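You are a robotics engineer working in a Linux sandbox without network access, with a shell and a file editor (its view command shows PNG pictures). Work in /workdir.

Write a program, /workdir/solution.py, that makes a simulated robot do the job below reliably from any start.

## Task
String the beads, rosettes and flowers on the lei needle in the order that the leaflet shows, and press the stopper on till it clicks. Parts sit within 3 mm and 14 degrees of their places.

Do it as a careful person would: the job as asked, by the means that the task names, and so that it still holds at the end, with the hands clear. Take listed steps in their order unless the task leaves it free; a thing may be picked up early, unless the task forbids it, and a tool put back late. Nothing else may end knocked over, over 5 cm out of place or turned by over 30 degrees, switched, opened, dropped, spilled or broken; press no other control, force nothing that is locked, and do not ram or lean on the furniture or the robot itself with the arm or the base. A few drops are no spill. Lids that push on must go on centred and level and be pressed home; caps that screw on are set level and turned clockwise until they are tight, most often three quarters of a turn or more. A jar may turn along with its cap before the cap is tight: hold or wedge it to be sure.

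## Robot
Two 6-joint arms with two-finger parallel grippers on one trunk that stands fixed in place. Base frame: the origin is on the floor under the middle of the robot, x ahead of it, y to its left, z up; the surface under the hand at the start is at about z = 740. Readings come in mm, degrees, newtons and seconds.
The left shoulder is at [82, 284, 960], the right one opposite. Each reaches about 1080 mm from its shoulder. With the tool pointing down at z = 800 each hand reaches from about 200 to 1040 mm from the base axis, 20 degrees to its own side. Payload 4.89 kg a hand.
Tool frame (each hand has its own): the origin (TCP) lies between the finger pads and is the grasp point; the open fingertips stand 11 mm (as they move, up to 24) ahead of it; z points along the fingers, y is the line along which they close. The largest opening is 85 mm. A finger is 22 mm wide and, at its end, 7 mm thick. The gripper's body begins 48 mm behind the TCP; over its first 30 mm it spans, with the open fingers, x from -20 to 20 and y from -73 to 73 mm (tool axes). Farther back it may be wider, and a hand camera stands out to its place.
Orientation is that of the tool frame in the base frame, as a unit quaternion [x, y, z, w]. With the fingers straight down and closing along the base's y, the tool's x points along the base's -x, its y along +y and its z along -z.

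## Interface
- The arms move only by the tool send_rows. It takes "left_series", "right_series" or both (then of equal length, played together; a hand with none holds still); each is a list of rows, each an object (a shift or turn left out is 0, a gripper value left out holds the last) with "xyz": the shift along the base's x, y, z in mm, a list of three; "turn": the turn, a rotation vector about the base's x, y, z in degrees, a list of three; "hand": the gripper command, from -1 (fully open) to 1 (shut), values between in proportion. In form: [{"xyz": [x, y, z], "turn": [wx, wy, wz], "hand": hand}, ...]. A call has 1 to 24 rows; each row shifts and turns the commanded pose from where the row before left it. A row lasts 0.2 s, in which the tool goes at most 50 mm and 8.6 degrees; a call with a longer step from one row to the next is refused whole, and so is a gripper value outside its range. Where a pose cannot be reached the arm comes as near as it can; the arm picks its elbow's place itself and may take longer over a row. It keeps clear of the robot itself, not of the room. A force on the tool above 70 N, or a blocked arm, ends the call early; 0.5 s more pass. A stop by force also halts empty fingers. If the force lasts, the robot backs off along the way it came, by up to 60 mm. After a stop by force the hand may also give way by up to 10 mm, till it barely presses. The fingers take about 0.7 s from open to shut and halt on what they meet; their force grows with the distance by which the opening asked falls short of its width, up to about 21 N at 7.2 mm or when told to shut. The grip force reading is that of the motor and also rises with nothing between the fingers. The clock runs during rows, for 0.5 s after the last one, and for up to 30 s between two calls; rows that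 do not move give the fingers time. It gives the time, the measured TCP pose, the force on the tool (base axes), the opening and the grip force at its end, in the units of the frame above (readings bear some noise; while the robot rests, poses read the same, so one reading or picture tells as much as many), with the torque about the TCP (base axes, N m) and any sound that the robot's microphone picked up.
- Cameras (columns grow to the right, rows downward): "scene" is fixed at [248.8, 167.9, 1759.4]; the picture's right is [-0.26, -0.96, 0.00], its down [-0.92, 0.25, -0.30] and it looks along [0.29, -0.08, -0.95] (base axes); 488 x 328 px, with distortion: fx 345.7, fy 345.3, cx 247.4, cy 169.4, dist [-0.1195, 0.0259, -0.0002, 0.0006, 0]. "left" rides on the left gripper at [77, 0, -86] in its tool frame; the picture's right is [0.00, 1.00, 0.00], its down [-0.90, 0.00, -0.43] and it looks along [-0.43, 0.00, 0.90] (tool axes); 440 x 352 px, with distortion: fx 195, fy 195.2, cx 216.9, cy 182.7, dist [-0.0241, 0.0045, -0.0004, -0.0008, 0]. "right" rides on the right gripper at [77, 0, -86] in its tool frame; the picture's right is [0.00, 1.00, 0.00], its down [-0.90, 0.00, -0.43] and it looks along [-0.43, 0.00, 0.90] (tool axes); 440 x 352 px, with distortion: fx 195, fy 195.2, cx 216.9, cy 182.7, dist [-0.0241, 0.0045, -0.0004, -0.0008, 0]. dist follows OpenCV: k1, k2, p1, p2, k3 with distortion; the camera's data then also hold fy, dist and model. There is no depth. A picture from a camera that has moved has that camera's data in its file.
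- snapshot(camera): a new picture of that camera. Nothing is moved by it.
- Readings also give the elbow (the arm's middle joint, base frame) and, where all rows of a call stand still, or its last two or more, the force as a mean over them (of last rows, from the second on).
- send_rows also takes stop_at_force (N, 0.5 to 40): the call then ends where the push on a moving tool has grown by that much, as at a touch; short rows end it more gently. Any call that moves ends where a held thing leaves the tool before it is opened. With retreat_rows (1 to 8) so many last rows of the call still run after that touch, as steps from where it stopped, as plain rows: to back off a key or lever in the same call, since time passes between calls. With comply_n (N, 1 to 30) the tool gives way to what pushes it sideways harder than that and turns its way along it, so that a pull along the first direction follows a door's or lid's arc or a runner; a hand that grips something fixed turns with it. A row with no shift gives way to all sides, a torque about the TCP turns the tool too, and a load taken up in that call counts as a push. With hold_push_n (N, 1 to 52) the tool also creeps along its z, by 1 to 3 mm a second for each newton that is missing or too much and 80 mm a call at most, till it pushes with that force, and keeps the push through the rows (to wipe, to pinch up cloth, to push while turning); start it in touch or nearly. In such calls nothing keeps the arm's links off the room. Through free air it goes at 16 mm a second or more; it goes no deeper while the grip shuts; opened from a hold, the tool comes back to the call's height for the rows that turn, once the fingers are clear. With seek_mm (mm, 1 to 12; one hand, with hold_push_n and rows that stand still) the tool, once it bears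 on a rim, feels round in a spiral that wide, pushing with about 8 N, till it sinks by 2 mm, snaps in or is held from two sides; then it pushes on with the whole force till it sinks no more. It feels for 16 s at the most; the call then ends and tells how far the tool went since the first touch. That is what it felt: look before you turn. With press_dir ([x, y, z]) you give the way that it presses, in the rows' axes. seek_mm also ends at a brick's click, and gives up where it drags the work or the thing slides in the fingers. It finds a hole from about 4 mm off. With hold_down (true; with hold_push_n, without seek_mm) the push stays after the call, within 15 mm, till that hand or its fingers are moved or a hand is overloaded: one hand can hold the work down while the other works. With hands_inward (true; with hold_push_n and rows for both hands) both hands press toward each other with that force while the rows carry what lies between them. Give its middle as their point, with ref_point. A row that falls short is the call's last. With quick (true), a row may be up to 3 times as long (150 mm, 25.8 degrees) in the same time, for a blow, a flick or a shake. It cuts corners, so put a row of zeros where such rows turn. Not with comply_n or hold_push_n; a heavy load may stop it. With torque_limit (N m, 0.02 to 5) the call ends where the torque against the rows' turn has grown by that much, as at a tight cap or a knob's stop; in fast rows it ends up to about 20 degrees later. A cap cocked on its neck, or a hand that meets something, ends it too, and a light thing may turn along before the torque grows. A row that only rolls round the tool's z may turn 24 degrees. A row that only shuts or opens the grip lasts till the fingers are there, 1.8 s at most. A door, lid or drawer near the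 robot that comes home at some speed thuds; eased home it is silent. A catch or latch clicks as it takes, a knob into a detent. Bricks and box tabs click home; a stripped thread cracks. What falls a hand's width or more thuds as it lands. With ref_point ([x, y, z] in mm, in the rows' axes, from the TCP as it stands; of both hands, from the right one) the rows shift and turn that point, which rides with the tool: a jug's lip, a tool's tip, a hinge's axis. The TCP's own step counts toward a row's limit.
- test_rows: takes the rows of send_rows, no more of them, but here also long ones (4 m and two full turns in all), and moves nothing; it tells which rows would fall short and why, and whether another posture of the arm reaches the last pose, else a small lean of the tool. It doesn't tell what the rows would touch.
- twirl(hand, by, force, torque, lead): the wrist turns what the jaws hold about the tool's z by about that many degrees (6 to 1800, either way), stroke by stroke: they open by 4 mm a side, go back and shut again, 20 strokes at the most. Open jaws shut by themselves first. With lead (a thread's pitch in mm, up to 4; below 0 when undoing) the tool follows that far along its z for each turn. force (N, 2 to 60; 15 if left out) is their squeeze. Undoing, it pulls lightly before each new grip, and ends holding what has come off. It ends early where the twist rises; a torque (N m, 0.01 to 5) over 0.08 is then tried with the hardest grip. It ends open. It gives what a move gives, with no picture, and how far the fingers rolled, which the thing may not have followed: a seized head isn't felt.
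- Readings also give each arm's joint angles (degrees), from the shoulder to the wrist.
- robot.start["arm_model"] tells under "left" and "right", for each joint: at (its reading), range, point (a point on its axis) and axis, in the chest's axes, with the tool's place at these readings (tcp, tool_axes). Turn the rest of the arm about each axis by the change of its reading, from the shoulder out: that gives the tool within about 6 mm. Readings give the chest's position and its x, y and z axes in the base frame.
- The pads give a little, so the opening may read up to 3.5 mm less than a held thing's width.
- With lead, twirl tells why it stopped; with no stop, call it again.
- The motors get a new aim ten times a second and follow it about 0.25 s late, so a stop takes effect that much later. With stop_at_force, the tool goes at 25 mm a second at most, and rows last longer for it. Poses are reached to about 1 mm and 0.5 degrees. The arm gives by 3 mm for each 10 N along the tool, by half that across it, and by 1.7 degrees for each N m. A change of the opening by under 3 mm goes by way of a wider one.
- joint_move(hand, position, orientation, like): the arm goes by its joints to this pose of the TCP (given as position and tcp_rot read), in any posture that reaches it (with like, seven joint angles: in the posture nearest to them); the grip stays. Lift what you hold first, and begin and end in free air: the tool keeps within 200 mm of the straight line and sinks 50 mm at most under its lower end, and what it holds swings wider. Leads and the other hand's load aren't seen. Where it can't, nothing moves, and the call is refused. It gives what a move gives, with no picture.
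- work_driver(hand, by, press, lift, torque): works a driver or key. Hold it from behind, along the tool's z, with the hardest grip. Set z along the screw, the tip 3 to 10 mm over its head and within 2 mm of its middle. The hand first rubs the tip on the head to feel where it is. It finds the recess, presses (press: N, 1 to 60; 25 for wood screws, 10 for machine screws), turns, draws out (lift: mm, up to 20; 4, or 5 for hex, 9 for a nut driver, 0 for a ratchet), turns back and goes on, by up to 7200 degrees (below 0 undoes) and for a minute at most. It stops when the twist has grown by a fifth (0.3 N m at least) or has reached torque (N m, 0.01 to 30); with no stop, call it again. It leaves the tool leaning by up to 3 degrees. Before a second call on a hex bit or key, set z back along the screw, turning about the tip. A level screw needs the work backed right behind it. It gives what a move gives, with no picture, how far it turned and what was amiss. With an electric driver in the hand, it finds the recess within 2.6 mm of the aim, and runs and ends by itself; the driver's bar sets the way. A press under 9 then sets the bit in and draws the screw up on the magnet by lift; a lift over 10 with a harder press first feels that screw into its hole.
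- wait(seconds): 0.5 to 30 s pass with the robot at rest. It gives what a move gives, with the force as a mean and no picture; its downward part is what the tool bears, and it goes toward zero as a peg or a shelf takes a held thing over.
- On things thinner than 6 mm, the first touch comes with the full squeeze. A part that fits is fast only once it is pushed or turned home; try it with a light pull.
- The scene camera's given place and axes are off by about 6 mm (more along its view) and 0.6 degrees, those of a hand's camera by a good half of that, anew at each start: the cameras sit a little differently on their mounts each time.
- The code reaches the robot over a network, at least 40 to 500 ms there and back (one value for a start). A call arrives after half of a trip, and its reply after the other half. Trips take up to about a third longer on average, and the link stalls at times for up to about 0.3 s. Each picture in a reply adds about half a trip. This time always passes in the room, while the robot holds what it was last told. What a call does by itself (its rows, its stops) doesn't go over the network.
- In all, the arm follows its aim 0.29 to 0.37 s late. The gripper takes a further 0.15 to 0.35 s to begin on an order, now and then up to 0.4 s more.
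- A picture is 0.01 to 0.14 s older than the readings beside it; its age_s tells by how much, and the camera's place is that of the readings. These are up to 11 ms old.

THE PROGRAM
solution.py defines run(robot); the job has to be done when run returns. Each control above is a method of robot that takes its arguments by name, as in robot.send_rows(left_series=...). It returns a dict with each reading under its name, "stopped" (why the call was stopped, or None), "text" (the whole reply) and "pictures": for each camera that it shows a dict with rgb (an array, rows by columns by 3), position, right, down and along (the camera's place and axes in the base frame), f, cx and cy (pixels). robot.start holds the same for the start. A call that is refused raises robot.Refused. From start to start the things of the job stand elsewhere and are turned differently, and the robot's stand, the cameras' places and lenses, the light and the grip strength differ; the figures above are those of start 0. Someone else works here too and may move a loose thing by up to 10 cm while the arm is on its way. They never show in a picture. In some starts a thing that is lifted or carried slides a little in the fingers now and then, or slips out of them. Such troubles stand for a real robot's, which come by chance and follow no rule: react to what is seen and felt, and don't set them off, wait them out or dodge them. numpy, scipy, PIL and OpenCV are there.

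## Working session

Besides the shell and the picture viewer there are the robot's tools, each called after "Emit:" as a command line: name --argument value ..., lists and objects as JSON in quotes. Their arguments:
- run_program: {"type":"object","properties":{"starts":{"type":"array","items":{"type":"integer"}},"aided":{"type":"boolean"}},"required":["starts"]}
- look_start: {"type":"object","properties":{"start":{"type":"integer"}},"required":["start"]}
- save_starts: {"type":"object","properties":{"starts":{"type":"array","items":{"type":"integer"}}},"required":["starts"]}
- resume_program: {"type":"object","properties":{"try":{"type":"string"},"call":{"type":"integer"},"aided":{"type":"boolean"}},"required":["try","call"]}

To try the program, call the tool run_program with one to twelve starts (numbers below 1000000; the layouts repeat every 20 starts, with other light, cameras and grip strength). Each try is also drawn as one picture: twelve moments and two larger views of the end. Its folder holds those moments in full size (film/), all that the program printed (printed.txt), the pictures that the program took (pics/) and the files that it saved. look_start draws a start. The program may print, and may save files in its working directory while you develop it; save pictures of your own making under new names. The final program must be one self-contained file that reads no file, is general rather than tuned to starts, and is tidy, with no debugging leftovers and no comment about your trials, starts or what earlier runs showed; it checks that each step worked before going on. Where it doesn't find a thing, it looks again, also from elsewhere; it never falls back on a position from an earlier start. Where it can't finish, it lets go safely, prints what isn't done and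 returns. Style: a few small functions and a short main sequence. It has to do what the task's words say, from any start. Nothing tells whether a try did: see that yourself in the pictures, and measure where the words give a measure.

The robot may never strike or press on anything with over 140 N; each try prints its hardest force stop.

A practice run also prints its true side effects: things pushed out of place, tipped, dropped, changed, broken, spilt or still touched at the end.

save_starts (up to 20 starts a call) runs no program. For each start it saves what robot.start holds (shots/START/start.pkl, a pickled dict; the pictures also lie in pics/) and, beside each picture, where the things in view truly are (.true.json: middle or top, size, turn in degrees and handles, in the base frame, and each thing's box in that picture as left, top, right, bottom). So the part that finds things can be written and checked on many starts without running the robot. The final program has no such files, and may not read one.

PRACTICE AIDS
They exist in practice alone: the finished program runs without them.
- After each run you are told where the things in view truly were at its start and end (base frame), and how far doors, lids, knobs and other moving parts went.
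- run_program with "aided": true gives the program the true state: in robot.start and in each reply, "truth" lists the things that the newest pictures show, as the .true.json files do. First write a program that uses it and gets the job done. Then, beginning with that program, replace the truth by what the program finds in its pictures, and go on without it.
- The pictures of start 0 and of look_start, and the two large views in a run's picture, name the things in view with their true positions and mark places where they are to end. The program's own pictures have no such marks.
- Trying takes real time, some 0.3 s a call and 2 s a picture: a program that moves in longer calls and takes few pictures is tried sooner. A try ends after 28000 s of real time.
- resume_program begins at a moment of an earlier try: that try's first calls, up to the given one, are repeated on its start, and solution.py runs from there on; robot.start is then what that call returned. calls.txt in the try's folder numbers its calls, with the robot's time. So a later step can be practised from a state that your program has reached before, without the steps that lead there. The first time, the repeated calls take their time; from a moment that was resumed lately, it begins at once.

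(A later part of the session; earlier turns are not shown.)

View /workdir/runs/018_start26/film.png

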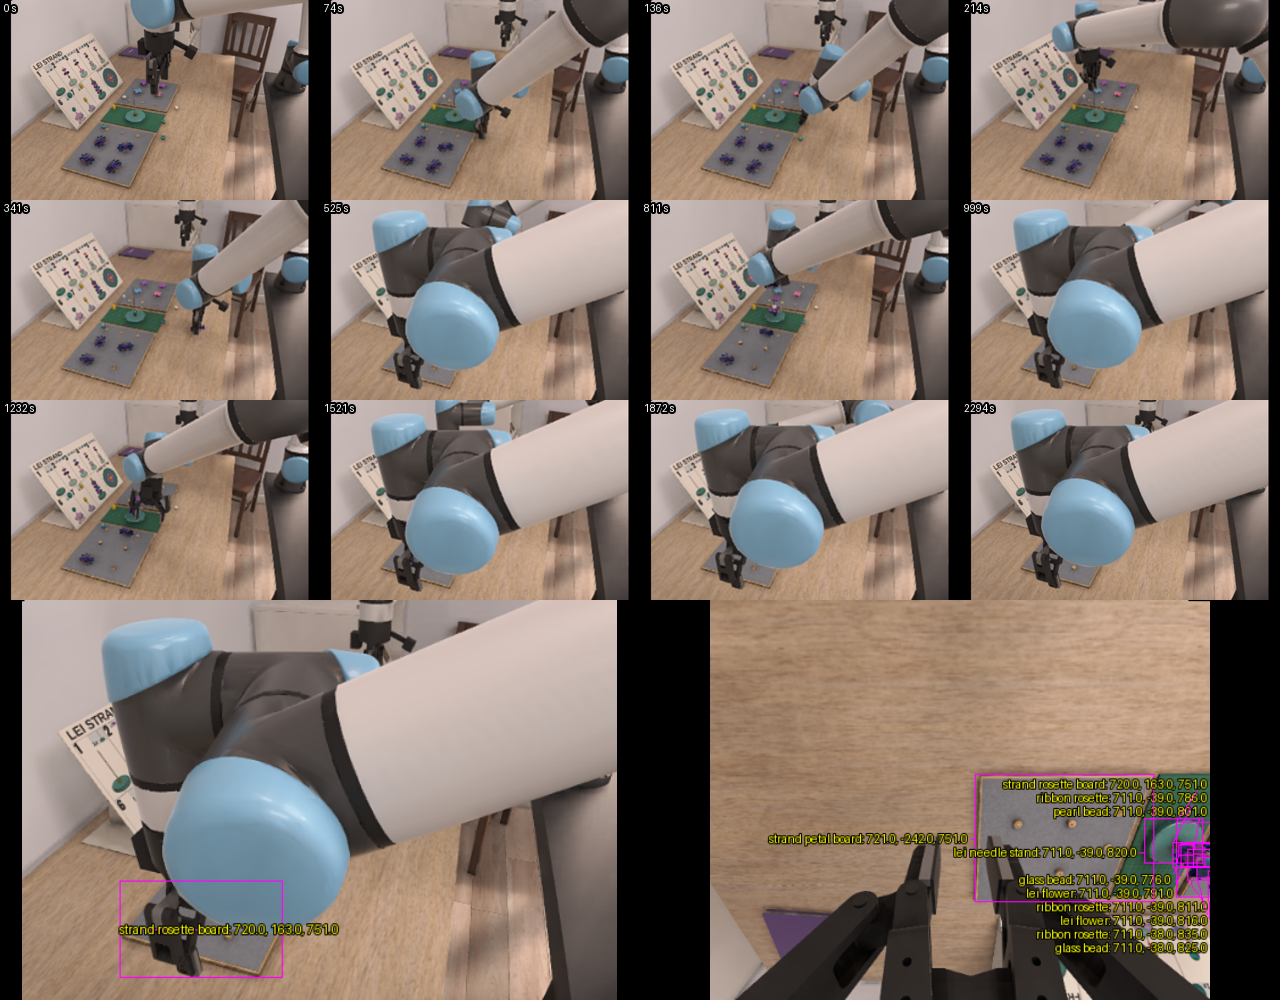

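```bash
cd /workdir && ls && wc -l dev/*.py solution.py && cat build.sh
```

```text
build.sh
dev
lib0.py
pics
runs
shots
solution.py
start0
tmp
   690 dev/act.py
   174 dev/base.py
    70 dev/cal.py
    50 dev/collect.py
    72 dev/debug.py
  1055 dev/lib.py
   191 dev/see.py
  1127 solution.py
  3429 total
#!/bin/sh
cd /workdir; cat dev/base.py dev/see.py > dev/lib.py
[ -f dev/act.py ] && cat dev/act.py >> dev/lib.py
[ "$1" = lib ] || cat dev/lib.py $1 > solution.py
```

```bash
cd /workdir && cat dev/base.py
```

```text
"""Strings a lei strand: beads, rosettes and flowers onto an upright needle, then the stopper.

Lengths are in mm and angles in degrees, in the base frame unless a name says otherwise.
"""
import re
from dataclasses import dataclass, field
from functools import cache
from itertools import islice, product

import cv2
import numpy as np
from scipy.optimize import least_squares
from scipy.spatial.transform import Rotation

UP = np.array([0.0, 0.0, 1.0])
CAMERA = np.array([77.0, 0.0, -86.0])  # the hand camera in the tool frame
RANDOM = np.random.default_rng(0)


class Trouble(Exception):
    """A step could not be done."""


# ---------------------------------------------------------------- geometry

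def unit(v):
    return v / np.maximum(np.linalg.norm(v, axis=-1, keepdims=True), 1e-9)


def distance(a, b):
    return np.linalg.norm(np.subtract(a, b), axis=-1)


def heading(angle):
    """Level unit vectors at these angles from the base's x."""
    angle = np.radians(angle)
    return np.stack([np.cos(angle), np.sin(angle), np.zeros_like(angle)], -1)


def wrap(angle, period=360.0):
    return (angle + period / 2) % period - period / 2


def at_height(point, z):
    return np.array([point[0], point[1], z], float)


def about_z(angle):
    return Rotation.from_euler("z", angle, degrees=True)


def attitude(yaw, pitch=0.0):
    """Fingers down with the camera behind them; pitch swings the fingertips forward."""
    return Rotation.from_euler("ZY", [yaw, 180.0 - pitch], degrees=True)


def grid(centre, half_x, half_y, step):
    """A level grid of points; rows run along x and columns along y."""
    x, y = np.meshgrid(np.arange(-half_x, half_x + step / 2, step),
                       np.arange(-half_y, half_y + step / 2, step), indexing="ij")
    return np.stack([x, y, np.zeros_like(x)], -1) + centre


def fingertip(width):
    """How far the fingertips stand ahead of the TCP at this opening."""
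    return np.sqrt(57.0 ** 2 - (width / 2 - 5.2) ** 2) - 33.0


# ---------------------------------------------------------------- pictures

class View:
    """A picture with its camera; mount is the correction (shift, turn) in the camera's axes."""

    def __init__(self, picture, mount=np.zeros(6), width=None, cast=np.zeros(2)):
        self.picture, self.cast, self.maps = picture, cast, {}
        self.matrix = np.array([[picture["f"], 0, picture["cx"] - 0.5],
                                [0, picture["fy"], picture["cy"] - 0.5], [0, 0, 1]])
        self.dist = np.array(picture["dist"], float)
        colour = np.log(picture["rgb"].astype(np.float32) + 12)
        self.light, self.hue = colour.mean(2), colour[..., ::2] - colour[..., 1:2]
        self.unhidden = self.beside_gripper(width)
        self.remount(mount)

    def remount(self, mount):
        axes = Rotation.from_matrix(np.array([self.picture[k] for k in ("right", "down", "along")]).T)
        self.eye = self.picture["position"] + axes.apply(mount[:3])
        self.axes = (axes * Rotation.from_rotvec(mount[3:], degrees=True)).as_matrix()

    def project(self, points):
        local = (points - self.eye) @ self.axes
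        x, y = np.moveaxis(local[..., :2] / np.maximum(local[..., 2:], 1e-3), -1, 0)
        k1, k2, p1, p2, k3 = self.dist
        r = np.minimum(x * x + y * y, 3.0)
        gain = 1 + r * (k1 + r * (k2 + r * k3))
        bent = np.stack([x * gain + 2 * p1 * x * y + p2 * (r + 2 * x * x),
                         y * gain + 2 * p2 * x * y + p1 * (r + 2 * y * y)], -1)
        return bent * np.diag(self.matrix)[:2] + self.matrix[:2, 2]

    def rays(self, pixels):
        flat = cv2.undistortPoints(np.reshape(pixels, (-1, 1, 2)), self.matrix, self.dist)[:, 0]
        return unit(np.c_[flat, np.ones(len(flat))]) @ self.axes.T

    def apart(self, a, b):
        """The distance between two points across the line of sight."""
        return np.linalg.norm(np.cross(a - b, unit(self.eye - b)))

    def sample(self, image, points):
        """The image's values where a two-dimensional array of points shows."""
        pixels = np.clip(self.project(points), -9, 999).astype(np.float32)
        return cv2.remap(image, pixels, None, cv2.INTER_LINEAR, borderMode=cv2.BORDER_REPLICATE)

    def beside_gripper(self, width):
        """1 where the picture shows the room, 0 where it may show the gripper."""
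        mask = np.zeros(self.light.shape, np.float32)
        mask[3:-3, 3:-3] = 1
        if width is not None:
            gap, tip = width * 0.72 - 9, 203 + (85 - width) * -0.22
            side = np.array([(230, 262), (gap + 55, tip), (gap, tip), (gap, 290), (0, 290), (0, 360), (230, 360)])
            for sign in (1, -1):
                cv2.fillPoly(mask, [np.int32(side * (sign, 1) + (self.matrix[0, 2], 0))], 0)
        return mask


def track_texture(views, centre):
    """Pairs of views with the pixels at which both show the same spots near the table."""
    ground, maps, pairs = grid(centre, 250, 250, 1.0), [], []
    for view in views:
        grey = view.sample(view.light, ground)
        grey = cv2.GaussianBlur(grey, (0, 0), 1) - cv2.GaussianBlur(grey, (0, 0), 8)
        usable = cv2.erode(np.uint8(view.sample(view.unhidden, ground)), np.ones((21, 21)))
        maps.append((view, np.uint8(128 + 127 * np.tanh(5 * grey)), usable))
    for i, (first, a, usable_a) in enumerate(maps):
        for second, b, usable_b in maps[:i]:
            p = cv2.goodFeaturesToTrack(a, 250, 0.01, 8, mask=usable_a & usable_b, blockSize=7)
            if p is None:
                continue
            q = cv2.calcOpticalFlowPyrLK(a, b, p, None, winSize=(17, 17))[0]
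            back = cv2.calcOpticalFlowPyrLK(b, a, q, None, winSize=(17, 17))[0]
            good = (np.linalg.norm(back - p, axis=2) < 0.3) & (np.linalg.norm(q - p, axis=2) < 25)
            if good.sum() >= 10:
                p, q = (ground[0, 0] + np.c_[spots[good][:, ::-1], np.zeros(good.sum())] for spots in (p, q))
                pairs.append((first, second, first.project(p), second.project(q)))
    return pairs


def calibrate(views, centre):
    """The camera's mount that makes the views agree, and the table's height as they show it."""
    def misses(mount):
        for view in views:
            view.remount(mount)
        out = []
        for a, b, p, q in pairs:
            u, w, base = a.rays(p), b.rays(q), unit(b.eye - a.eye)
            m, n = np.cross(base, u), np.cross(base, w)
            out.append(a.matrix[0, 0] * np.sum(m * w, 1) / np.sqrt(np.sum(m * m + n * n, 1)))
        return np.concatenate(out)

    mount = np.zeros(6)
    for softness in (1.0, 0.15):
        pairs = track_texture(views, centre)
        if len(pairs) < 6:
            raise Trouble("the views show too little to calibrate a hand camera")
        mount = least_squares(misses, mount, loss="cauchy", f_scale=softness).x
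    if np.median(np.abs(misses(mount))) > 0.4:
        raise Trouble("a hand camera's views do not agree")
    heights = []
    for a, b, p, q in pairs:
        u, w = a.rays(p), b.rays(q)
        n = np.cross(u, w)
        heights.extend(a.eye[2] + u[:, 2] * np.sum(np.cross(b.eye - a.eye, w) * n, 1) / np.sum(n * n, 1))
    levels = np.arange(-6, 6, 0.1) + centre[2]
    support = [np.sum(np.exp(-((np.array(heights) - z) / 0.7) ** 2)
                      + np.exp(-((np.array(heights) - z - 10.0) / 0.7) ** 2)) for z in levels]
    return mount, levels[np.argmax(support)]
```

```bash
cd /workdir && cat dev/act.py
```

```text
# ---------------------------------------------------------------- arms

def hand_boxes(opening, shut_to=None, held=None):
    """Boxes (low corner, high corner) in the tool frame round the hand, its closing fingers and its load."""
    shut_to = opening if shut_to is None else shut_to
    tip, inner, outer = fingertip(shut_to), shut_to / 2, opening / 2
    finger = np.array([[(-11, inner, tip - 12), (11, outer + 7.5, tip)],
                       [(-11, inner, tip - 36), (11, outer + 15, tip - 12)]])
    boxes = [*finger, *np.sort(finger * (1, -1, 1), axis=1),
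             [(-20, -min(outer + 34, 75), -40), (20, min(outer + 34, 75), tip - 36)],
             [(-21, -74, -80), (21, 74, -35)],
             [(-45, -60, -170), (45, 60, -78)],
             [(-65, -65, -310), (65, 65, -170)],
             [(30, -24, -140), (112, 24, -70)]]
    if held:
        size = held.kind.extent * np.sqrt(np.abs(1 - held.axis ** 2)) + held.kind.height / 2 * np.abs(held.axis)
        boxes.append([held.centre - size, held.centre + size])
    return np.array(boxes)


def gaps(points, boxes):
    """The distance of each point from the nearest box; below 0 inside it."""
    beyond = np.maximum(boxes[:, :1] - points, points - boxes[:, 1:])
    return np.min(np.linalg.norm(np.maximum(beyond, 0), axis=2) + np.minimum(beyond.max(2), 0), axis=0)


def pose_with(local, at, yaw, pitch=0.0):
    """The pose (x, y, z, yaw, pitch) that puts this point of the tool frame at that place."""
    return np.r_[at - attitude(yaw, pitch).apply(local), yaw, pitch]


def shifted(pose, by):
    return pose + np.r_[by, 0, 0]


def backed_off(pose, by=32.0):
    return shifted(pose, -by * attitude(*pose[3:]).apply(UP))


def cut_short(reply):
    return bool(reply["stopped"]) or "out of reach" in reply["text"]


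class Arm:
    """One arm: its readings, the pose that it was last told, its camera and what it holds."""

    def __init__(self, robot, name):
        self.robot, self.name, self.side = robot, name, 1 if name == "left" else -1
        self.base = np.array([60.0, 420.0 * self.side, 960.0])
        self.reply, self.mount, self.cast = robot.start, np.zeros(6), np.array([0.0, 0.05])
        self.aim, self.opening, self.held, self.clicked = self.pose, 85.0, None, False

    @property
    def position(self):
        return np.array(self.reply[f"{self.name}_position"], float)

    @property
    def turn(self):
        return Rotation.from_quat(self.reply[f"{self.name}_tcp_rot"])

    @property
    def width(self):
        return self.reply[f"{self.name}_grip_width"]

    @property
    def pose(self):
        _, across, fingers = self.turn.as_matrix().T
        yaw = np.degrees(np.arctan2(-across[0], across[1]))
        return np.r_[self.position, yaw, np.degrees(np.arctan2(fingers @ heading(yaw), -fingers[2]))]

    def reach_left(self, pose):
        """How much farther the arm could stretch or fold in this pose."""
        fingers = attitude(*pose[3:]).apply(UP)
        wrist = pose[:3] - 242 * fingers - self.base
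        link = 100 * unit(np.array([-fingers[2], fingers[:2] @ unit(wrist[:2])]))
        span = np.hypot(np.sqrt(max(wrist[:2] @ wrist[:2] - 131 ** 2, 0)) - link[0], wrist[2] - link[1])
        return min(814 - span, span - 140)

    def rows_to(self, pose, step=45.0):
        change = pose - self.aim
        count = int(np.ceil(max(np.linalg.norm(change[:3]) / step, np.linalg.norm(change[3:]) / 8.4, 0.1)))
        turns = [attitude(*between[3:]) for between in np.linspace(self.aim, pose, count + 1)]
        self.aim = pose
        return [{"xyz": (change[:3] / count).tolist(), "turn": (after * before.inv()).as_rotvec(degrees=True).tolist()}
                for before, after in zip(turns, turns[1:])]

    def hand_row(self, opening):
        self.opening = min(opening, 85.0)
        return {"hand": 1 - 2 * self.opening / 85}

    def send(self, rows, **options):
        """Plays the rows; False if the arm was stopped or fell short."""
        for first in range(0, len(rows), 24):
            self.reply = self.robot.send_rows(**{f"{self.name}_series": rows[first:first + 24]}, **options)
            self.clicked |= bool(re.search(r"heard:.*\bsnap\b", self.reply["text"]))
            if cut_short(self.reply):
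                self.aim = self.pose
            if self.held and self.width < 6:
                kind, self.held = self.held.kind, None
                self.grip(30.0)
                raise Trouble(f"the {kind.name} has slipped out of the fingers")
            if cut_short(self.reply):
                return False
        return True

    def move(self, pose, step=45.0, **options):
        return self.send(self.rows_to(pose, step) + [{}], **options)

    def grip(self, opening):
        self.send([self.hand_row(opening), {}])

    def release(self):
        self.held = None
        self.grip(self.width + 12)

    def trim(self, within):
        """Takes out what the readings still show of a miss."""
        for _ in range(4):
            miss = self.aim[:3] - self.position
            twist = (attitude(*self.aim[3:]) * self.turn.inv()).as_rotvec(degrees=True)
            if np.linalg.norm(miss[:2]) < within and abs(miss[2]) < 1 and np.linalg.norm(twist) < 1:
                return
            self.send([{"xyz": np.clip(miss, -20, 20).tolist(), "turn": np.clip(twist, -4, 4).tolist()}, {}])

    def look(self):
        return View(self.robot.snapshot(camera=self.name)["pictures"][self.name], self.mount, self.width, self.cast)

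    def to_base(self, thing):
        return Thing(thing.kind, self.position + self.turn.apply(thing.centre), self.turn * thing.turn)

    def to_tool(self, thing):
        return Thing(thing.kind, self.turn.inv().apply(thing.centre - self.position), self.turn.inv() * thing.turn)


def move_both(left, right, poses):
    """Moves both arms at once with open hands."""
    series = [left.rows_to(poses[0]), right.rows_to(poses[1])]
    count = max(map(len, series)) + 1
    for arm, rows in zip((left, right), series):
        rows[0].update(arm.hand_row(85.0))
        rows += [{}] * (count - len(rows))
    for first in range(0, count, 24):
        left.reply = right.reply = left.robot.send_rows(left_series=series[0][first:first + 24],
                                                        right_series=series[1][first:first + 24])
        if cut_short(left.reply):
            left.aim, right.aim = left.pose, right.pose
            return


# ---------------------------------------------------------------- the bench

STRAND = [(GLASS, 0), (ROSETTE, -90), (PURPLE, -90), (PEARL, 0), (ROSETTE, -45), (BLUE, -45),
          (GLASS, 0), (ROSETTE, 0), (PINK, 0), (PEARL, 0), (ROSETTE, 45), (PURPLE, 45),
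          (GLASS, 0), (STOPPER, 0)]  # the leaflet's order from the bottom up, each with its yaw
COLLAR, TIP = 29.0, 156.0  # the needle's free length begins and ends so far above the table
HIGH_LOOKS = [(10, 170, 280, 0, 25), (60, 170, 210, 0, 0), (70, 330, 210, 0, -5),
              (-50, 330, 210, 20, -25), (-70, 200, 220, 0, -15)]  # poses of the left hand from the mat
LOW_LOOKS = [(-10, 230, 130, -50, -20), (-40, 290, 140, -85, 10), (-40, 250, 150, -20, 20), (-30, 200, 130, 60, 0)]
LATTICE = np.array(list(product((0, 0.5, 1), repeat=3)))


class Bench:
    """The table as the hand cameras show it, and the ways across it."""

    def __init__(self, robot):
        self.arms = [Arm(robot, "left"), Arm(robot, "right")]
        self.table, self.middle, self.stand = 740.0, None, None
        self.plates, self.loose, self.strung = [], [], []
        self.false_spots, self.failed_grips = [], []

    @property
    def tip(self):
        return at_height(self.stand.centre, self.table + TIP)

    @property
    def stack_top(self):
        return self.table + COLLAR + sum(kind.height for kind in self.strung)

    def look_with_both(self, poses, origin, attempt=0):
        """Each arm's views from these poses, mirrored for the right one; each attempt stands elsewhere."""
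        views, origin = [[], []], origin + (-45 * (attempt % 3), 0, 25 * (attempt % 2))
        for pose in poses:
            move_both(*self.arms, [shifted(np.multiply(pose, (1, side, 1, side, 1)), origin) for side in (1, -1)])
            for arm, own in zip(self.arms, views):
                own.append(arm.look())
        return views

    def find_mat(self):
        ground = grid(np.array([700.0, 0.0, self.table]), 400, 500, 5)
        for pose in ((520, 200, 310, 0, 0), (440, 330, 380, 0, 10), (600, 150, 330, 0, -10)):
            green = [(view.sample(view.hue, ground)[..., 0] < -0.25) & (view.sample(view.unhidden, ground) > 0.99)
                     for view in sum(self.look_with_both([pose], self.table * UP), [])]
            cover = cv2.blur(np.float32(np.any(green, axis=0)), (25, 51))
            if cover.max() > 0.55:
                return ground[cover > 0.95 * cover.max()].mean(0)
        raise Trouble("the needle stand's mat is not in sight")

    def first_look(self, attempt):
        """Finds the kit, each camera's mount and colour cast, the table's height and all the parts."""
        self.middle, levels = self.find_mat(), []
        views = self.look_with_both(LOW_LOOKS + HIGH_LOOKS, self.middle, attempt)
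        for arm, own in zip(self.arms, views):
            felt = grid(self.middle + (0, 203 * arm.side, 10), 100, 100, 5)
            arm.mount, level = calibrate(own, at_height(felt.mean((0, 1)), self.table))
            arm.cast = np.nanmedian(median_over(own, felt, lambda view: view.sample(view.hue, felt)), (0, 1))
            levels.append(level)
            for view in own:
                view.cast = arm.cast
        self.table = self.middle[2] = np.mean(levels)
        self.find_furnishings(views[0][len(LOW_LOOKS):] + views[1][len(LOW_LOOKS):])
        self.find_loose(sum(views, []))

    def look_again(self, attempt):
        views = sum(self.look_with_both(HIGH_LOOKS, self.middle, attempt), [])
        self.find_furnishings(views)
        self.find_loose(views)

    def find_stand(self, views):
        """Places the stand by the rim of its foot, wherever it is near the mat."""
        places = grid(self.middle + 11 * UP, 160, 200, 5).reshape(-1, 3)
        level = np.tile(np.eye(3), (len(places), 1, 1))
        guess = places[np.argmax(sum(agreement(view, DISC, places, level, 4) for view in views))]
        stand = fit(views, Thing(DISC, guess), (6, 6, 0), (0, 0, 0))
        if np.sort(stand.score)[-2] < 0.25:
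            raise Trouble("the needle stand is not in sight")
        self.stand = stand

    def find_furnishings(self, views):
        """Places the stand, and the leaflet, the mat and the boards with their half sizes."""
        self.find_stand(views)
        leaning = Thing(PAPER, self.middle + (252, 0, 134), Rotation.from_euler("y", -60, degrees=True))
        self.plates = [(fit(views, leaning, (30, 150, 0), (0, 0, 8), 2), (158, 216, 3)),
                       (fit(views, Thing(MAT, self.middle + 3 * UP), (30, 20, 0), (0, 0, 8), 2), (125, 60, 0))]
        for side in (1, -1):
            board = fit(views, Thing(FELT, self.middle + (0, 203 * side, 10)), (50, 50, 0), (0, 0, 10), 2)
            self.plates.append((board, (126, 128.5, 0)))

    def find_loose(self, views):
        """Places the pegs and as many parts of each kind as are still to be strung."""
        self.loose, wanted = [], [kind for kind, _ in STRAND[len(self.strung):]] + 14 * [PEG]
        for kind in dict.fromkeys(wanted):
            found = [thing for thing in spots(views, kind, self.middle) if self.plausible(thing)]
            found.sort(key=lambda thing: sum(distance(thing.centre, place) < 15 for place in self.false_spots))
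            self.loose += found[:wanted.count(kind)]

    def plausible(self, thing):
        """Whether a spot is clear enough, and neither a print on the leaflet nor on the needle."""
        leaflet = self.plates[0][0]
        _, along, out = leaflet.turn.apply(at_height(thing.centre, self.table) - leaflet.centre, inverse=True)
        printed = out < 2 and abs(along) < 215 - 0.6 * out
        clear = thing.score > (0.04 if thing.kind is PEG else 0.02)
        return clear and not printed and distance(thing.centre[:2], self.tip[:2]) > 25

    def obstacles(self):
        """Balls (x, y, z, radius) that stand for the needle, its stand and load, loose things and plates' edges."""
        foot = at_height(self.tip, self.table)
        balls = [(*foot + z * UP, 7) for z in np.arange(20, TIP + 1, 4)]
        balls += [(*foot + point + 12 * UP, 4) for point in np.vstack([circle(39, 36), circle(28, 18), circle(15, 9)])]
        balls += [(*at_height(foot + point, z), 5) for point in circle(25, 16)
                  for z in np.arange(self.stack_top, self.table + COLLAR + 14, -9)]
        balls += [(*thing.centre, thing.kind.extent) for thing in self.loose]
        balls += [(*plate.centre + point, 0) for plate, (x, y, _) in self.plates
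                  for point in plate.turn.apply(rectangle(x, y))]
        return np.array(balls)

    def room(self, arm, boxes):
        """A function that tells how far a pose keeps these boxes from everything, and from the end of the reach."""
        balls = self.obstacles()
        skin = (boxes[:, :1] + LATTICE * (boxes[:, 1:] - boxes[:, :1])).reshape(-1, 3)

        def room_at(pose):
            turn = attitude(*pose[3:]).as_matrix()
            points = pose[:3] + skin @ turn.T
            free = [arm.reach_left(pose), points[:, 2].min() - self.table,
                    np.min(gaps((balls[:, :3] - pose[:3]) @ turn, boxes) - balls[:, 3])]
            for plate, (x, y, z) in self.plates:
                slab = np.array([[(-x, -y, -80), (x, y, z)]])
                free.append(gaps((points - plate.centre) @ plate.turn.as_matrix(), slab).min())
            return min(free)
        return room_at

    def go(self, arm, goal, opening=None):
        """Takes the hand to the goal by the lowest way that is free."""
        opening = arm.opening if opening is None else opening
        room = self.room(arm, hand_boxes(max(opening, arm.width), arm.width if arm.held else 0, arm.held))
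        ends = [(end[:3], room(end)) for end in (arm.aim, goal)]

        def lifted(pose, height, back):
            return shifted(pose, max(height - pose[2], 0) * UP + back * unit(at_height(arm.base - pose[:3], 0)))

        def shortfall(route):
            legs = [np.linspace(a, b, 2 + int(distance(a, b) / 12)) for a, b in zip([arm.aim] + route, route)]
            return max(min(10, *(free + 0.15 * distance(pose[:3], end) for end, free in ends)) - room(pose)
                       for pose in np.vstack(legs))

        routes = [[goal]] + [[lifted(arm.aim, height, back), lifted(goal, height, back), goal]
                             for height in self.table + np.array([100, 205, 250]) for back in (0, 30, 70)]
        route = next((route for route in routes if shortfall(route) < 1), None) or min(routes, key=shortfall)
        rows = [row for pose in route for row in arm.rows_to(pose, 30.0 if arm.held else 45.0) + [{}]]
< truncated lines 302-380 >
...    for pose in islice(poses, 3):
            bench.go(arm, pose, 85.0)
            views.append(arm.look())
        standing = fit(views, Thing(kind, guess.centre), (6, 6, 9), (0, 0, 120 * kind.flat))
        part = best_tilted(bench, views, standing)
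        if part.score.mean() < standing.score.mean() + 0.035 or tilt(kind, part.axis) < 10 - 3 * kind.flat:
            part = standing
            break
    if np.median(part.score) < (0.7 if kind is ROSETTE else 0.28):
        bench.false_spots.append(guess.centre)
        raise Trouble(f"the {kind.name} is not where it was")
    return part


def grip_options(bench, part):
    """Ways to grip the part, handiest first: how awkward each is, the part's width across it, and the pose."""
    kind, options = part.kind, []
    yaws = [(yaw, 2 * kind.extent if kind.flat else kind.width) for yaw in np.arange(-135, 136, 7.5)]
    if kind.flat:
        yaws += [(wrap(part.yaw + angle), kind.width) for angle in range(kind.narrow, 360, kind.period)]
    failed = [yaw for place, yaw in bench.failed_grips if distance(place, part.centre) < 12]
    for (yaw, width), pitch in product(yaws, (0, 10, -10, SLANT, -25, -40)):
        cost = 0.06 * abs(yaw) + 0.5 * abs(pitch) + 70 * (width != kind.width) + 999 * (abs(yaw) > 140)
        cost += sum(50 for other in failed if abs(other - yaw) < 30)
        standing_pitch, deepest = 0, 4.5 + 0.05 * abs(pitch) * kind.flat
        if tilt(kind, part.axis) > 1:
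            standing_pitch, awkward = righting(kind, attitude(yaw, pitch).inv().apply(part.axis))
            cost += (1 + 2 * kind.flat) * awkward
        elif kind.flat and pitch == SLANT and bench.tip[2] - bench.stack_top > 80:
            cost -= 45
        for aside, depth in product((0, 3, -3, 6, -6), np.arange(deepest, 1.4, -0.75 if kind.flat else -1.5)):
            off_centre = (1.5 + 5 * kind.flat) * abs(aside) + 5 * (deepest - depth)
            fall = -aside * np.sin(np.radians(standing_pitch))  # when it is set down, as a finger lands first
            options.append((cost + off_centre + 3 * fall, width, (aside, 0, fingertip(width) - depth), yaw, pitch))
    for cost, width, local, yaw, pitch in sorted(options):
        yield cost, width, pose_with(local, part.centre, yaw, pitch)


def choose_grip(bench, arm, part):
    """The handiest free pose in which to close the fingers on the part, and the part's width there."""
    best, least, rooms = None, np.inf, {}
    for cost, width, pose in grip_options(bench, part):
        if cost >= least:
            break
        if width not in rooms:
            boxes = hand_boxes(width + 12, width)
            rooms[width] = bench.room(arm, boxes), bench.room(arm, boxes + [(-3, -3, 0), (3, 3, 0)])
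        room, spare_room = rooms[width]
        cost += 40 * max(1 - room(pose), 0)
        if cost < least and room(pose) > -2:
            cost += 5 * max(1 - spare_room(pose), 0) + 10 * max(4 - room(backed_off(pose)), 0)
            if cost < least:
                best, least = (pose, width), cost
    if best is None:
        raise Trouble(f"the fingers have no room at the {part.kind.name}")
    return best


def pick(bench, arm, part):
    """Grips the part and lifts it; True if it is held so that it can be threaded."""
    kind, (pose, width) = part.kind, choose_grip(bench, arm, part)
    bench.go(arm, backed_off(pose), width + 12)
    arm.move(backed_off(pose, 14), 10)
    arm.trim(0.8)
    if not is_still_there(arm.look(), part, 3):
        raise Trouble(f"the {kind.name} has moved")
    bench.failed_grips.append((part.centre, pose[3]))
    if not arm.move(pose, 3, stop_at_force=4):
        if distance(arm.position, pose[:3]) > 3:
            raise Trouble(f"the fingers met something beside the {kind.name}")
        arm.move(backed_off(arm.aim, 2))
    elif kind.flat:
        arm.trim(1.2)
    arm.grip(0.0)
    arm.held = arm.to_tool(part)
    arm.held.centre[1] = 0
    arm.move(shifted(arm.aim, 14 * UP), 5)
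    arm.move(shifted(backed_off(pose), 8 * UP), 12)
    bench.failed_grips.pop()
    if kind.flat and part.centre[2] > bench.table + 18:
        bench.loose.append(Thing(PEG, at_height(part.centre, bench.table + 14)))
    return tilt(kind, part.axis) < 1 and width == kind.width and abs(arm.width - width) < 3


def set_down(bench, arm):
    """Stands the held part, as upright as the wrist allows, on a free place of the table."""
    held, balls = arm.held, bench.obstacles()[:, :3]
    pitch = righting(held.kind, held.axis)[0]
    yaw = 90 * arm.side * (pitch < -20)
    room = bench.room(arm, hand_boxes(arm.width + 12, arm.width, held))
    near_side = np.array([bench.middle[0] - 215, 0.5 * bench.middle[1] + 110 * arm.side, bench.table])

    def freedom(place):
        return min(distance(balls, place).min(), 90) + room(pose_with(held.centre, place + 80 * UP, yaw, pitch))

    place = max(grid(near_side, 30, 90, 30).reshape(-1, 3), key=freedom)
    pose = pose_with(held.centre, place + (held.kind.height / 2 - 3) * UP, yaw, pitch)
    bench.go(arm, shifted(pose, 45 * UP))
    arm.move(shifted(pose, 20 * UP), 5, stop_at_force=4)
    if not arm.move(pose, 1.2, stop_at_force=2.5):
        arm.move(shifted(arm.aim, 0.7 * UP))
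    bench.loose.insert(0, Thing(held.kind, place + held.kind.height / 2 * UP))
    arm.release()
    arm.move(shifted(arm.aim, 45 * UP), 15)


def fetch(bench, kind):
    """Gets a part of this kind into a hand, upright; one that lies badly is first stood on a free place."""
    for _ in range(5):
        guess = next((thing for thing in bench.loose if thing.kind is kind), None)
        if guess is None:
            raise Trouble(f"no {kind.name} is in sight")
        arm = bench.arm_for(guess)
        part = inspect(bench, arm, guess)
        bench.loose = [thing for thing in bench.loose
                       if thing is not guess and distance(thing.centre[:2], part.centre[:2]) > 8]
        if pick(bench, arm, part):
            return arm
        set_down(bench, arm)
    raise Trouble(f"the {kind.name} does not stand up")


# ---------------------------------------------------------------- threading

POKES = [(0, 0), (0, 0), (1.5, 0), (-1.5, 0), (0, 1.5), (0, -1.5), (3, 0), (-3, 0)]  # along the tool's x and y


def over_needle(bench, arm, gap, yaw, pitch, offset=(0, 0)):
    """The pose in which the held part's underside is so far above the needle's tip."""
    centre = bench.tip + about_z(yaw).apply((*offset, arm.held.kind.height / 2 + gap))
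    return pose_with(arm.held.centre, centre, yaw, pitch)


def approach_needle(bench, arm, yaw, pitch):
    """Measures the stand from both sides, brings the held part over the tip and gives the view from there."""
    for _ in range(4):
        sides, views = [over_needle(bench, arm, 22, yaw, 0, (25, aside)) for aside in (45, -45)], []
        for pose in sorted(sides, key=lambda pose: distance(pose, arm.aim)):
            while arm.reach_left(pose) < 5:
                pose = shifted(pose, 5 * unit(at_height(arm.base - pose[:3], 0)))
            bench.go(arm, pose)
            views.append(arm.look())
        bench.find_stand(views)
        bench.go(arm, over_needle(bench, arm, 16, yaw, pitch))
        if is_still_there(view := arm.look(), bench.stand, 4):
            return view
    raise Trouble("the needle stand does not stay in its place")


def held_as_seen(arm, view):
    """The held part, moved to where the view shows it if it has clearly slid along the finger pads."""
    held = arm.to_base(arm.held)
    places = held.centre + np.arange(-12, 12.1, 0.25)[:, None] * heading(arm.pose[3])
    scores = agreement(view, held.kind, places, np.tile(held.turn.as_matrix(), (len(places), 1, 1)), 0.9)
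    seen = Thing(held.kind, places[np.argmax(scores)], held.turn, scores.max())
    slide = view.apart(seen.centre, held.centre) if seen.score > 0.35 else 0
    if (held.kind.flat and seen.score < 0.25) or slide > 6.5 or abs(arm.width - held.kind.width) > 3:
        raise Trouble(f"the {held.kind.name} has shifted too far in the fingers")
    return arm.to_tool(seen) if slide > 2.2 else arm.held


def set_on_needle(bench, arm, part_yaw):
    """Feels the held part's hole onto the tip, with the part turned as it is to lie."""
    kind, yaw, pitch = arm.held.kind, -5.0 * arm.side, righting(arm.held.kind, arm.held.axis)[0]
    if kind.flat:
        yaw += wrap(arm.pose[3] + part_yaw - arm.to_base(arm.held).yaw - yaw, kind.period)
    held_as_seen(arm, approach_needle(bench, arm, yaw, pitch))
    depth = 6 if kind is STOPPER else 13
    for poke in POKES:
        if arm.move(over_needle(bench, arm, 6, yaw, pitch, poke), 3, stop_at_force=3.5):
            arm.trim(0.4)
            if arm.move(over_needle(bench, arm, -depth, yaw, pitch, poke), 1, stop_at_force=3.5):
                return
        higher = bench.tip[2] + kind.height / 2 - arm.to_base(arm.held).centre[2]  # as the touch tells
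        if abs(higher) > 2:
            arm.held.centre += arm.turn.apply(np.clip(higher, -7, 7) * UP, inverse=True)
        arm.move(np.r_[at_height(arm.aim, over_needle(bench, arm, 10, yaw, pitch)[2]), arm.aim[3:]], 5)
        arm.held = held_as_seen(arm, arm.look())
    raise Trouble(f"the {kind.name} does not go onto the needle")


def depth_left(bench, arm):
    """How far the hand may sink before the part or a finger nears the stack, or the tip nears the gripper's body."""
    held, fingers = arm.to_base(arm.held), arm.turn.apply(UP)
    corners = arm.position + arm.turn.apply([(x, 0, fingertip(arm.width)) for x in (11, -11)])
    under_fingers = bench.stack_top - GLASS.height * (held.kind is ROSETTE)  # round a rosette they pass the bead
    tip_room = (74 if arm.aim[4] > SLANT - 3 else 36) + (bench.tip - arm.position) @ fingers
    return min(held.centre[2] - held.kind.height / 2 - bench.stack_top - 1.5,
               corners[:, 2].min() - under_fingers - 3, tip_room / -fingers[2])


def look_down_needle(bench, arm):
    bench.go(arm, np.r_[bench.tip + 44 * UP, arm.aim[3], 0])
    return arm.look()


def lies_on_top(bench, arm, kind):
    """Whether, seen from above, this part hides what lay uppermost on the needle."""
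    view, ring = look_down_needle(bench, arm), at_height(bench.tip, bench.stack_top - 1) + circle(5.0)
    hue = np.median(view.sample(view.hue, ring[None])[0], axis=0) - view.cast
    return distance(hue, kind.hue) < distance(hue, (bench.strung[-1] if bench.strung else BRASS).hue)


def leave_needle(bench, arm):
    arm.move(np.r_[at_height(arm.aim, max(arm.aim[2], bench.tip[2] + 44)), arm.aim[3:]], 20)


def thread(bench, arm, part_yaw):
    """Takes the held part down the needle as far as the hand can go, lets go and checks the result."""
    kind = arm.held.kind
    set_on_needle(bench, arm, part_yaw)
    if kind is STOPPER:
        arm.move(shifted(arm.aim, -10 * UP), 0.6, stop_at_force=20)
    else:
        arm.move(shifted(arm.aim, -depth_left(bench, arm) * UP), 5, stop_at_force=6)
    arm.release()
    leave_needle(bench, arm)
    if not lies_on_top(bench, arm, kind):
        raise Trouble(f"the {kind.name} does not show on the needle")


def straighten(bench, kind, yaw, attempt):
    """Checks the yaw of the flat part uppermost on the needle; if it is off, grips the part there and turns it."""
    arm = min(bench.arms, key=lambda arm: distance(arm.position, bench.tip))
    wanted = Thing(kind, at_height(bench.tip, bench.stack_top + kind.height / 2), about_z(yaw))
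    off = wrap(fit([look_down_needle(bench, arm)], wanted, (2, 2, 0), (0, 0, 25)).yaw - yaw, kind.period)
    if abs(off) < 8 + 2 * attempt:
        return
    hand_yaw = wrap(yaw + kind.narrow + 5 * arm.side, kind.period) - 5 * arm.side
    local = (0, 0, fingertip(kind.width) - (8 if kind is ROSETTE else -5.5))  # a flower has no room under it
    pose = pose_with(local, wanted.centre, hand_yaw + off, 35)
    bench.go(arm, np.r_[at_height(pose, bench.tip[2] + 44), pose[3:]], kind.width + 12)
    if arm.move(shifted(pose, 12 * UP), 5, stop_at_force=4):
        arm.trim(0.6)
        if not arm.move(pose, 2, stop_at_force=3):
            arm.move(backed_off(arm.aim, 2))
        arm.grip(0.0)
        arm.move(arm.aim + pose_with(local, wanted.centre, hand_yaw, 35) - pose)
        arm.release()
    leave_needle(bench, arm)
    raise Trouble(f"the {kind.name} lay {abs(off):.0f} degrees off its place")


def press_home(bench, attempt):
    """Unless the stopper has clicked, grips it from another side, which sets it straight, and presses again."""
    if any(arm.clicked for arm in bench.arms):
        return
    arm = bench.arm_for(bench.stand)
    pose = pose_with((fingertip(STOPPER.width) - 6) * UP, bench.tip, -90 * arm.side * (1 - attempt % 2))
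    bench.go(arm, backed_off(pose, 22), STOPPER.width + 12)
    arm.trim(0.5)
    if arm.move(pose, 3, stop_at_force=4):
        arm.grip(0.0)
        arm.move(shifted(pose, -(8 + 2 * attempt) * UP), 0.6, stop_at_force=22 + 4 * attempt)
        arm.release()
    leave_needle(bench, arm)
    if not arm.clicked:
        raise Trouble("the stopper has not clicked")


# ---------------------------------------------------------------- the job

def clear_hands(bench):
    """Backs the hands off, sets down what they hold and parks them."""
    for arm in bench.arms:
        if distance(arm.position[:2], bench.tip[:2]) < 20:
            leave_needle(bench, arm)
        elif arm.position[2] < bench.table + 50:
            arm.move(backed_off(arm.aim), 10)
        if arm.held:
            set_down(bench, arm)
        bench.park(arm)


def add_to_strand(bench, kind, yaw, attempt):
    """Gets one part onto the needle; after a mishap, begins with a fresh look at everything."""
    if attempt:
        clear_hands(bench)
        bench.look_again(attempt - 1)
        if lies_on_top(bench, bench.arm_for(bench.stand), kind):
            return
    thread(bench, fetch(bench, kind), yaw)


def persist(tries, step, *arguments):
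    """Repeats a step until it works; the step is told the number of the attempt."""
    for attempt in range(tries - 1):
        try:
            return step(*arguments, attempt)
        except Trouble as trouble:
            print(f"Trying again: {trouble}.")
    return step(*arguments, tries - 1)


def run(robot):
    bench = Bench(robot)
    try:
        persist(3, bench.first_look)
        for kind, yaw in STRAND:
            persist(8, add_to_strand, bench, kind, yaw)
            if kind.flat:
                persist(4, straighten, bench, kind, yaw)
            bench.strung.append(kind)
        persist(3, press_home, bench)
    except (Trouble, robot.Refused) as trouble:
        print(f"Not done: {trouble}; {len(bench.strung)} of {len(STRAND)} parts are on the needle.")
    try:
        if bench.stand:
            persist(3, lambda attempt: clear_hands(bench))
    except (Trouble, robot.Refused) as trouble:
        print(f"The hands are not parked: {trouble}.")
```

```bash
cd /workdir && sed -n 298,384p dev/act.py
```

```text
        routes = [[goal]] + [[lifted(arm.aim, height, back), lifted(goal, height, back), goal]
                             for height in self.table + np.array([100, 205, 250]) for back in (0, 30, 70)]
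        route = next((route for route in routes if shortfall(route) < 1), None) or min(routes, key=shortfall)
        rows = [row for pose in route for row in arm.rows_to(pose, 30.0 if arm.held else 45.0) + [{}]]
        rows[0].update(arm.hand_row(opening))
        if not arm.send(rows):
            raise Trouble(f"the {arm.name} hand was held up on its way")

    def park(self, arm):
        goal = np.array([self.middle[0] - 110, 400 * arm.side, self.table + 230, 0, 0])
        if distance(goal, arm.aim) > 20:
            self.go(arm, goal)

    def arm_for(self, thing):
        """The arm that best reaches both the thing and the needle; the other one makes way."""
        over_needle = np.r_[self.tip + 44 * UP, 0, 0]
        other, arm = sorted(self.arms,
                            key=lambda arm: min(arm.reach_left(over_needle), 20) - distance(thing.centre, arm.base))
        self.park(other)
        return arm


# ---------------------------------------------------------------- fetching a part

PITCHES = np.arange(-60, 31, 5)
PITCHED = np.array([attitude(0, pitch).as_matrix() for pitch in PITCHES])
ON_EDGE = Rotation.from_euler("x", 90, degrees=True)
SLANT = 25  # at this pitch the needle passes beside the gripper's body, so a part can be taken right down


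def tilt(kind, axis):
    """The angle by which a part with this axis is off standing; only the stopper has a right way up."""
    return np.degrees(np.arccos(np.clip(axis[..., 2] if kind is STOPPER else np.abs(axis[..., 2]), -1, 1)))


def righting(kind, axis):
    """The pitch that best stands up a part with this axis in the tool frame, and how awkward that is."""
    cost = tilt(kind, PITCHED @ axis) + 0.2 * np.abs(PITCHES)
    return PITCHES[np.argmin(cost)], cost.min()


def viewpoints(bench, arm, point):
    """Free poses from which the hand's camera sees the point, each from as new a side as is handy."""
    room, balls = bench.room(arm, hand_boxes(85, 0)), bench.obstacles()
    offsets, options, taken = balls[:, :3] - point, [], []
    for yaw, pitch, ahead, aside in product(range(-120, 121, 30), (0, 20, 40), (0.03, 0.42), (0, 0.56, -0.56)):
        sight = np.array([-ahead, aside, 1])
        back = -attitude(yaw, pitch).apply(unit(sight))
        along = offsets @ back
        clear = (np.linalg.norm(offsets - along[:, None] * back, axis=1) - balls[:, 3])[along > 14].min(initial=12)
        for depth in (130, 155, 190, 240):
            if room(pose := pose_with(CAMERA + depth * sight, point, yaw, pitch)) > 10:
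                options.append((0.6 * depth + 0.25 * abs(yaw) + 0.8 * pitch - 8 * clear, pose, back))
                break

    def cost(option):
        alike = [max(55 - np.degrees(np.arccos(min(option[2] @ back, 1))), 0) for back in taken]
        return option[0] + 0.2 * abs(option[1][3] - arm.aim[3]) + 0.04 * np.sum(np.square(alike))

    while options:
        options.sort(key=cost)
        _, pose, back = options.pop(0)
        taken.append(back)
        yield pose
    raise Trouble("there is no way to look closely at a part")


def best_tilted(bench, views, standing):
    """The best fit of the part as it may lean or lie or, being a rosette, stand on its edge."""
    kind = standing.kind
    fits = [fit(views, standing, (3, 3, 3), 25 if kind.flat else 150) for _ in range(3)]
    if kind is ROSETTE:
        centre = at_height(standing.centre, bench.table + 24)
        fits += [fit(views, Thing(kind, centre, about_z(yaw) * ON_EDGE), (20, 20, 5), (0, 0, 40))
                 for yaw in (0, 45, 90, 135)]
    return max(fits, key=lambda part: part.score.sum())


def inspect(bench, arm, guess):
    """Looks closely at a part from three sides, or six if it does not stand, and gives its pose."""
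    poses, kind, views = viewpoints(bench, arm, guess.centre), guess.kind, []
    for _ in range(2):
        for pose in islice(poses, 3):
            bench.go(arm, pose, 85.0)
            views.append(arm.look())
        standing = fit(views, Thing(kind, guess.centre), (6, 6, 9), (0, 0, 120 * kind.flat))
        part = best_tilted(bench, views, standing)
```

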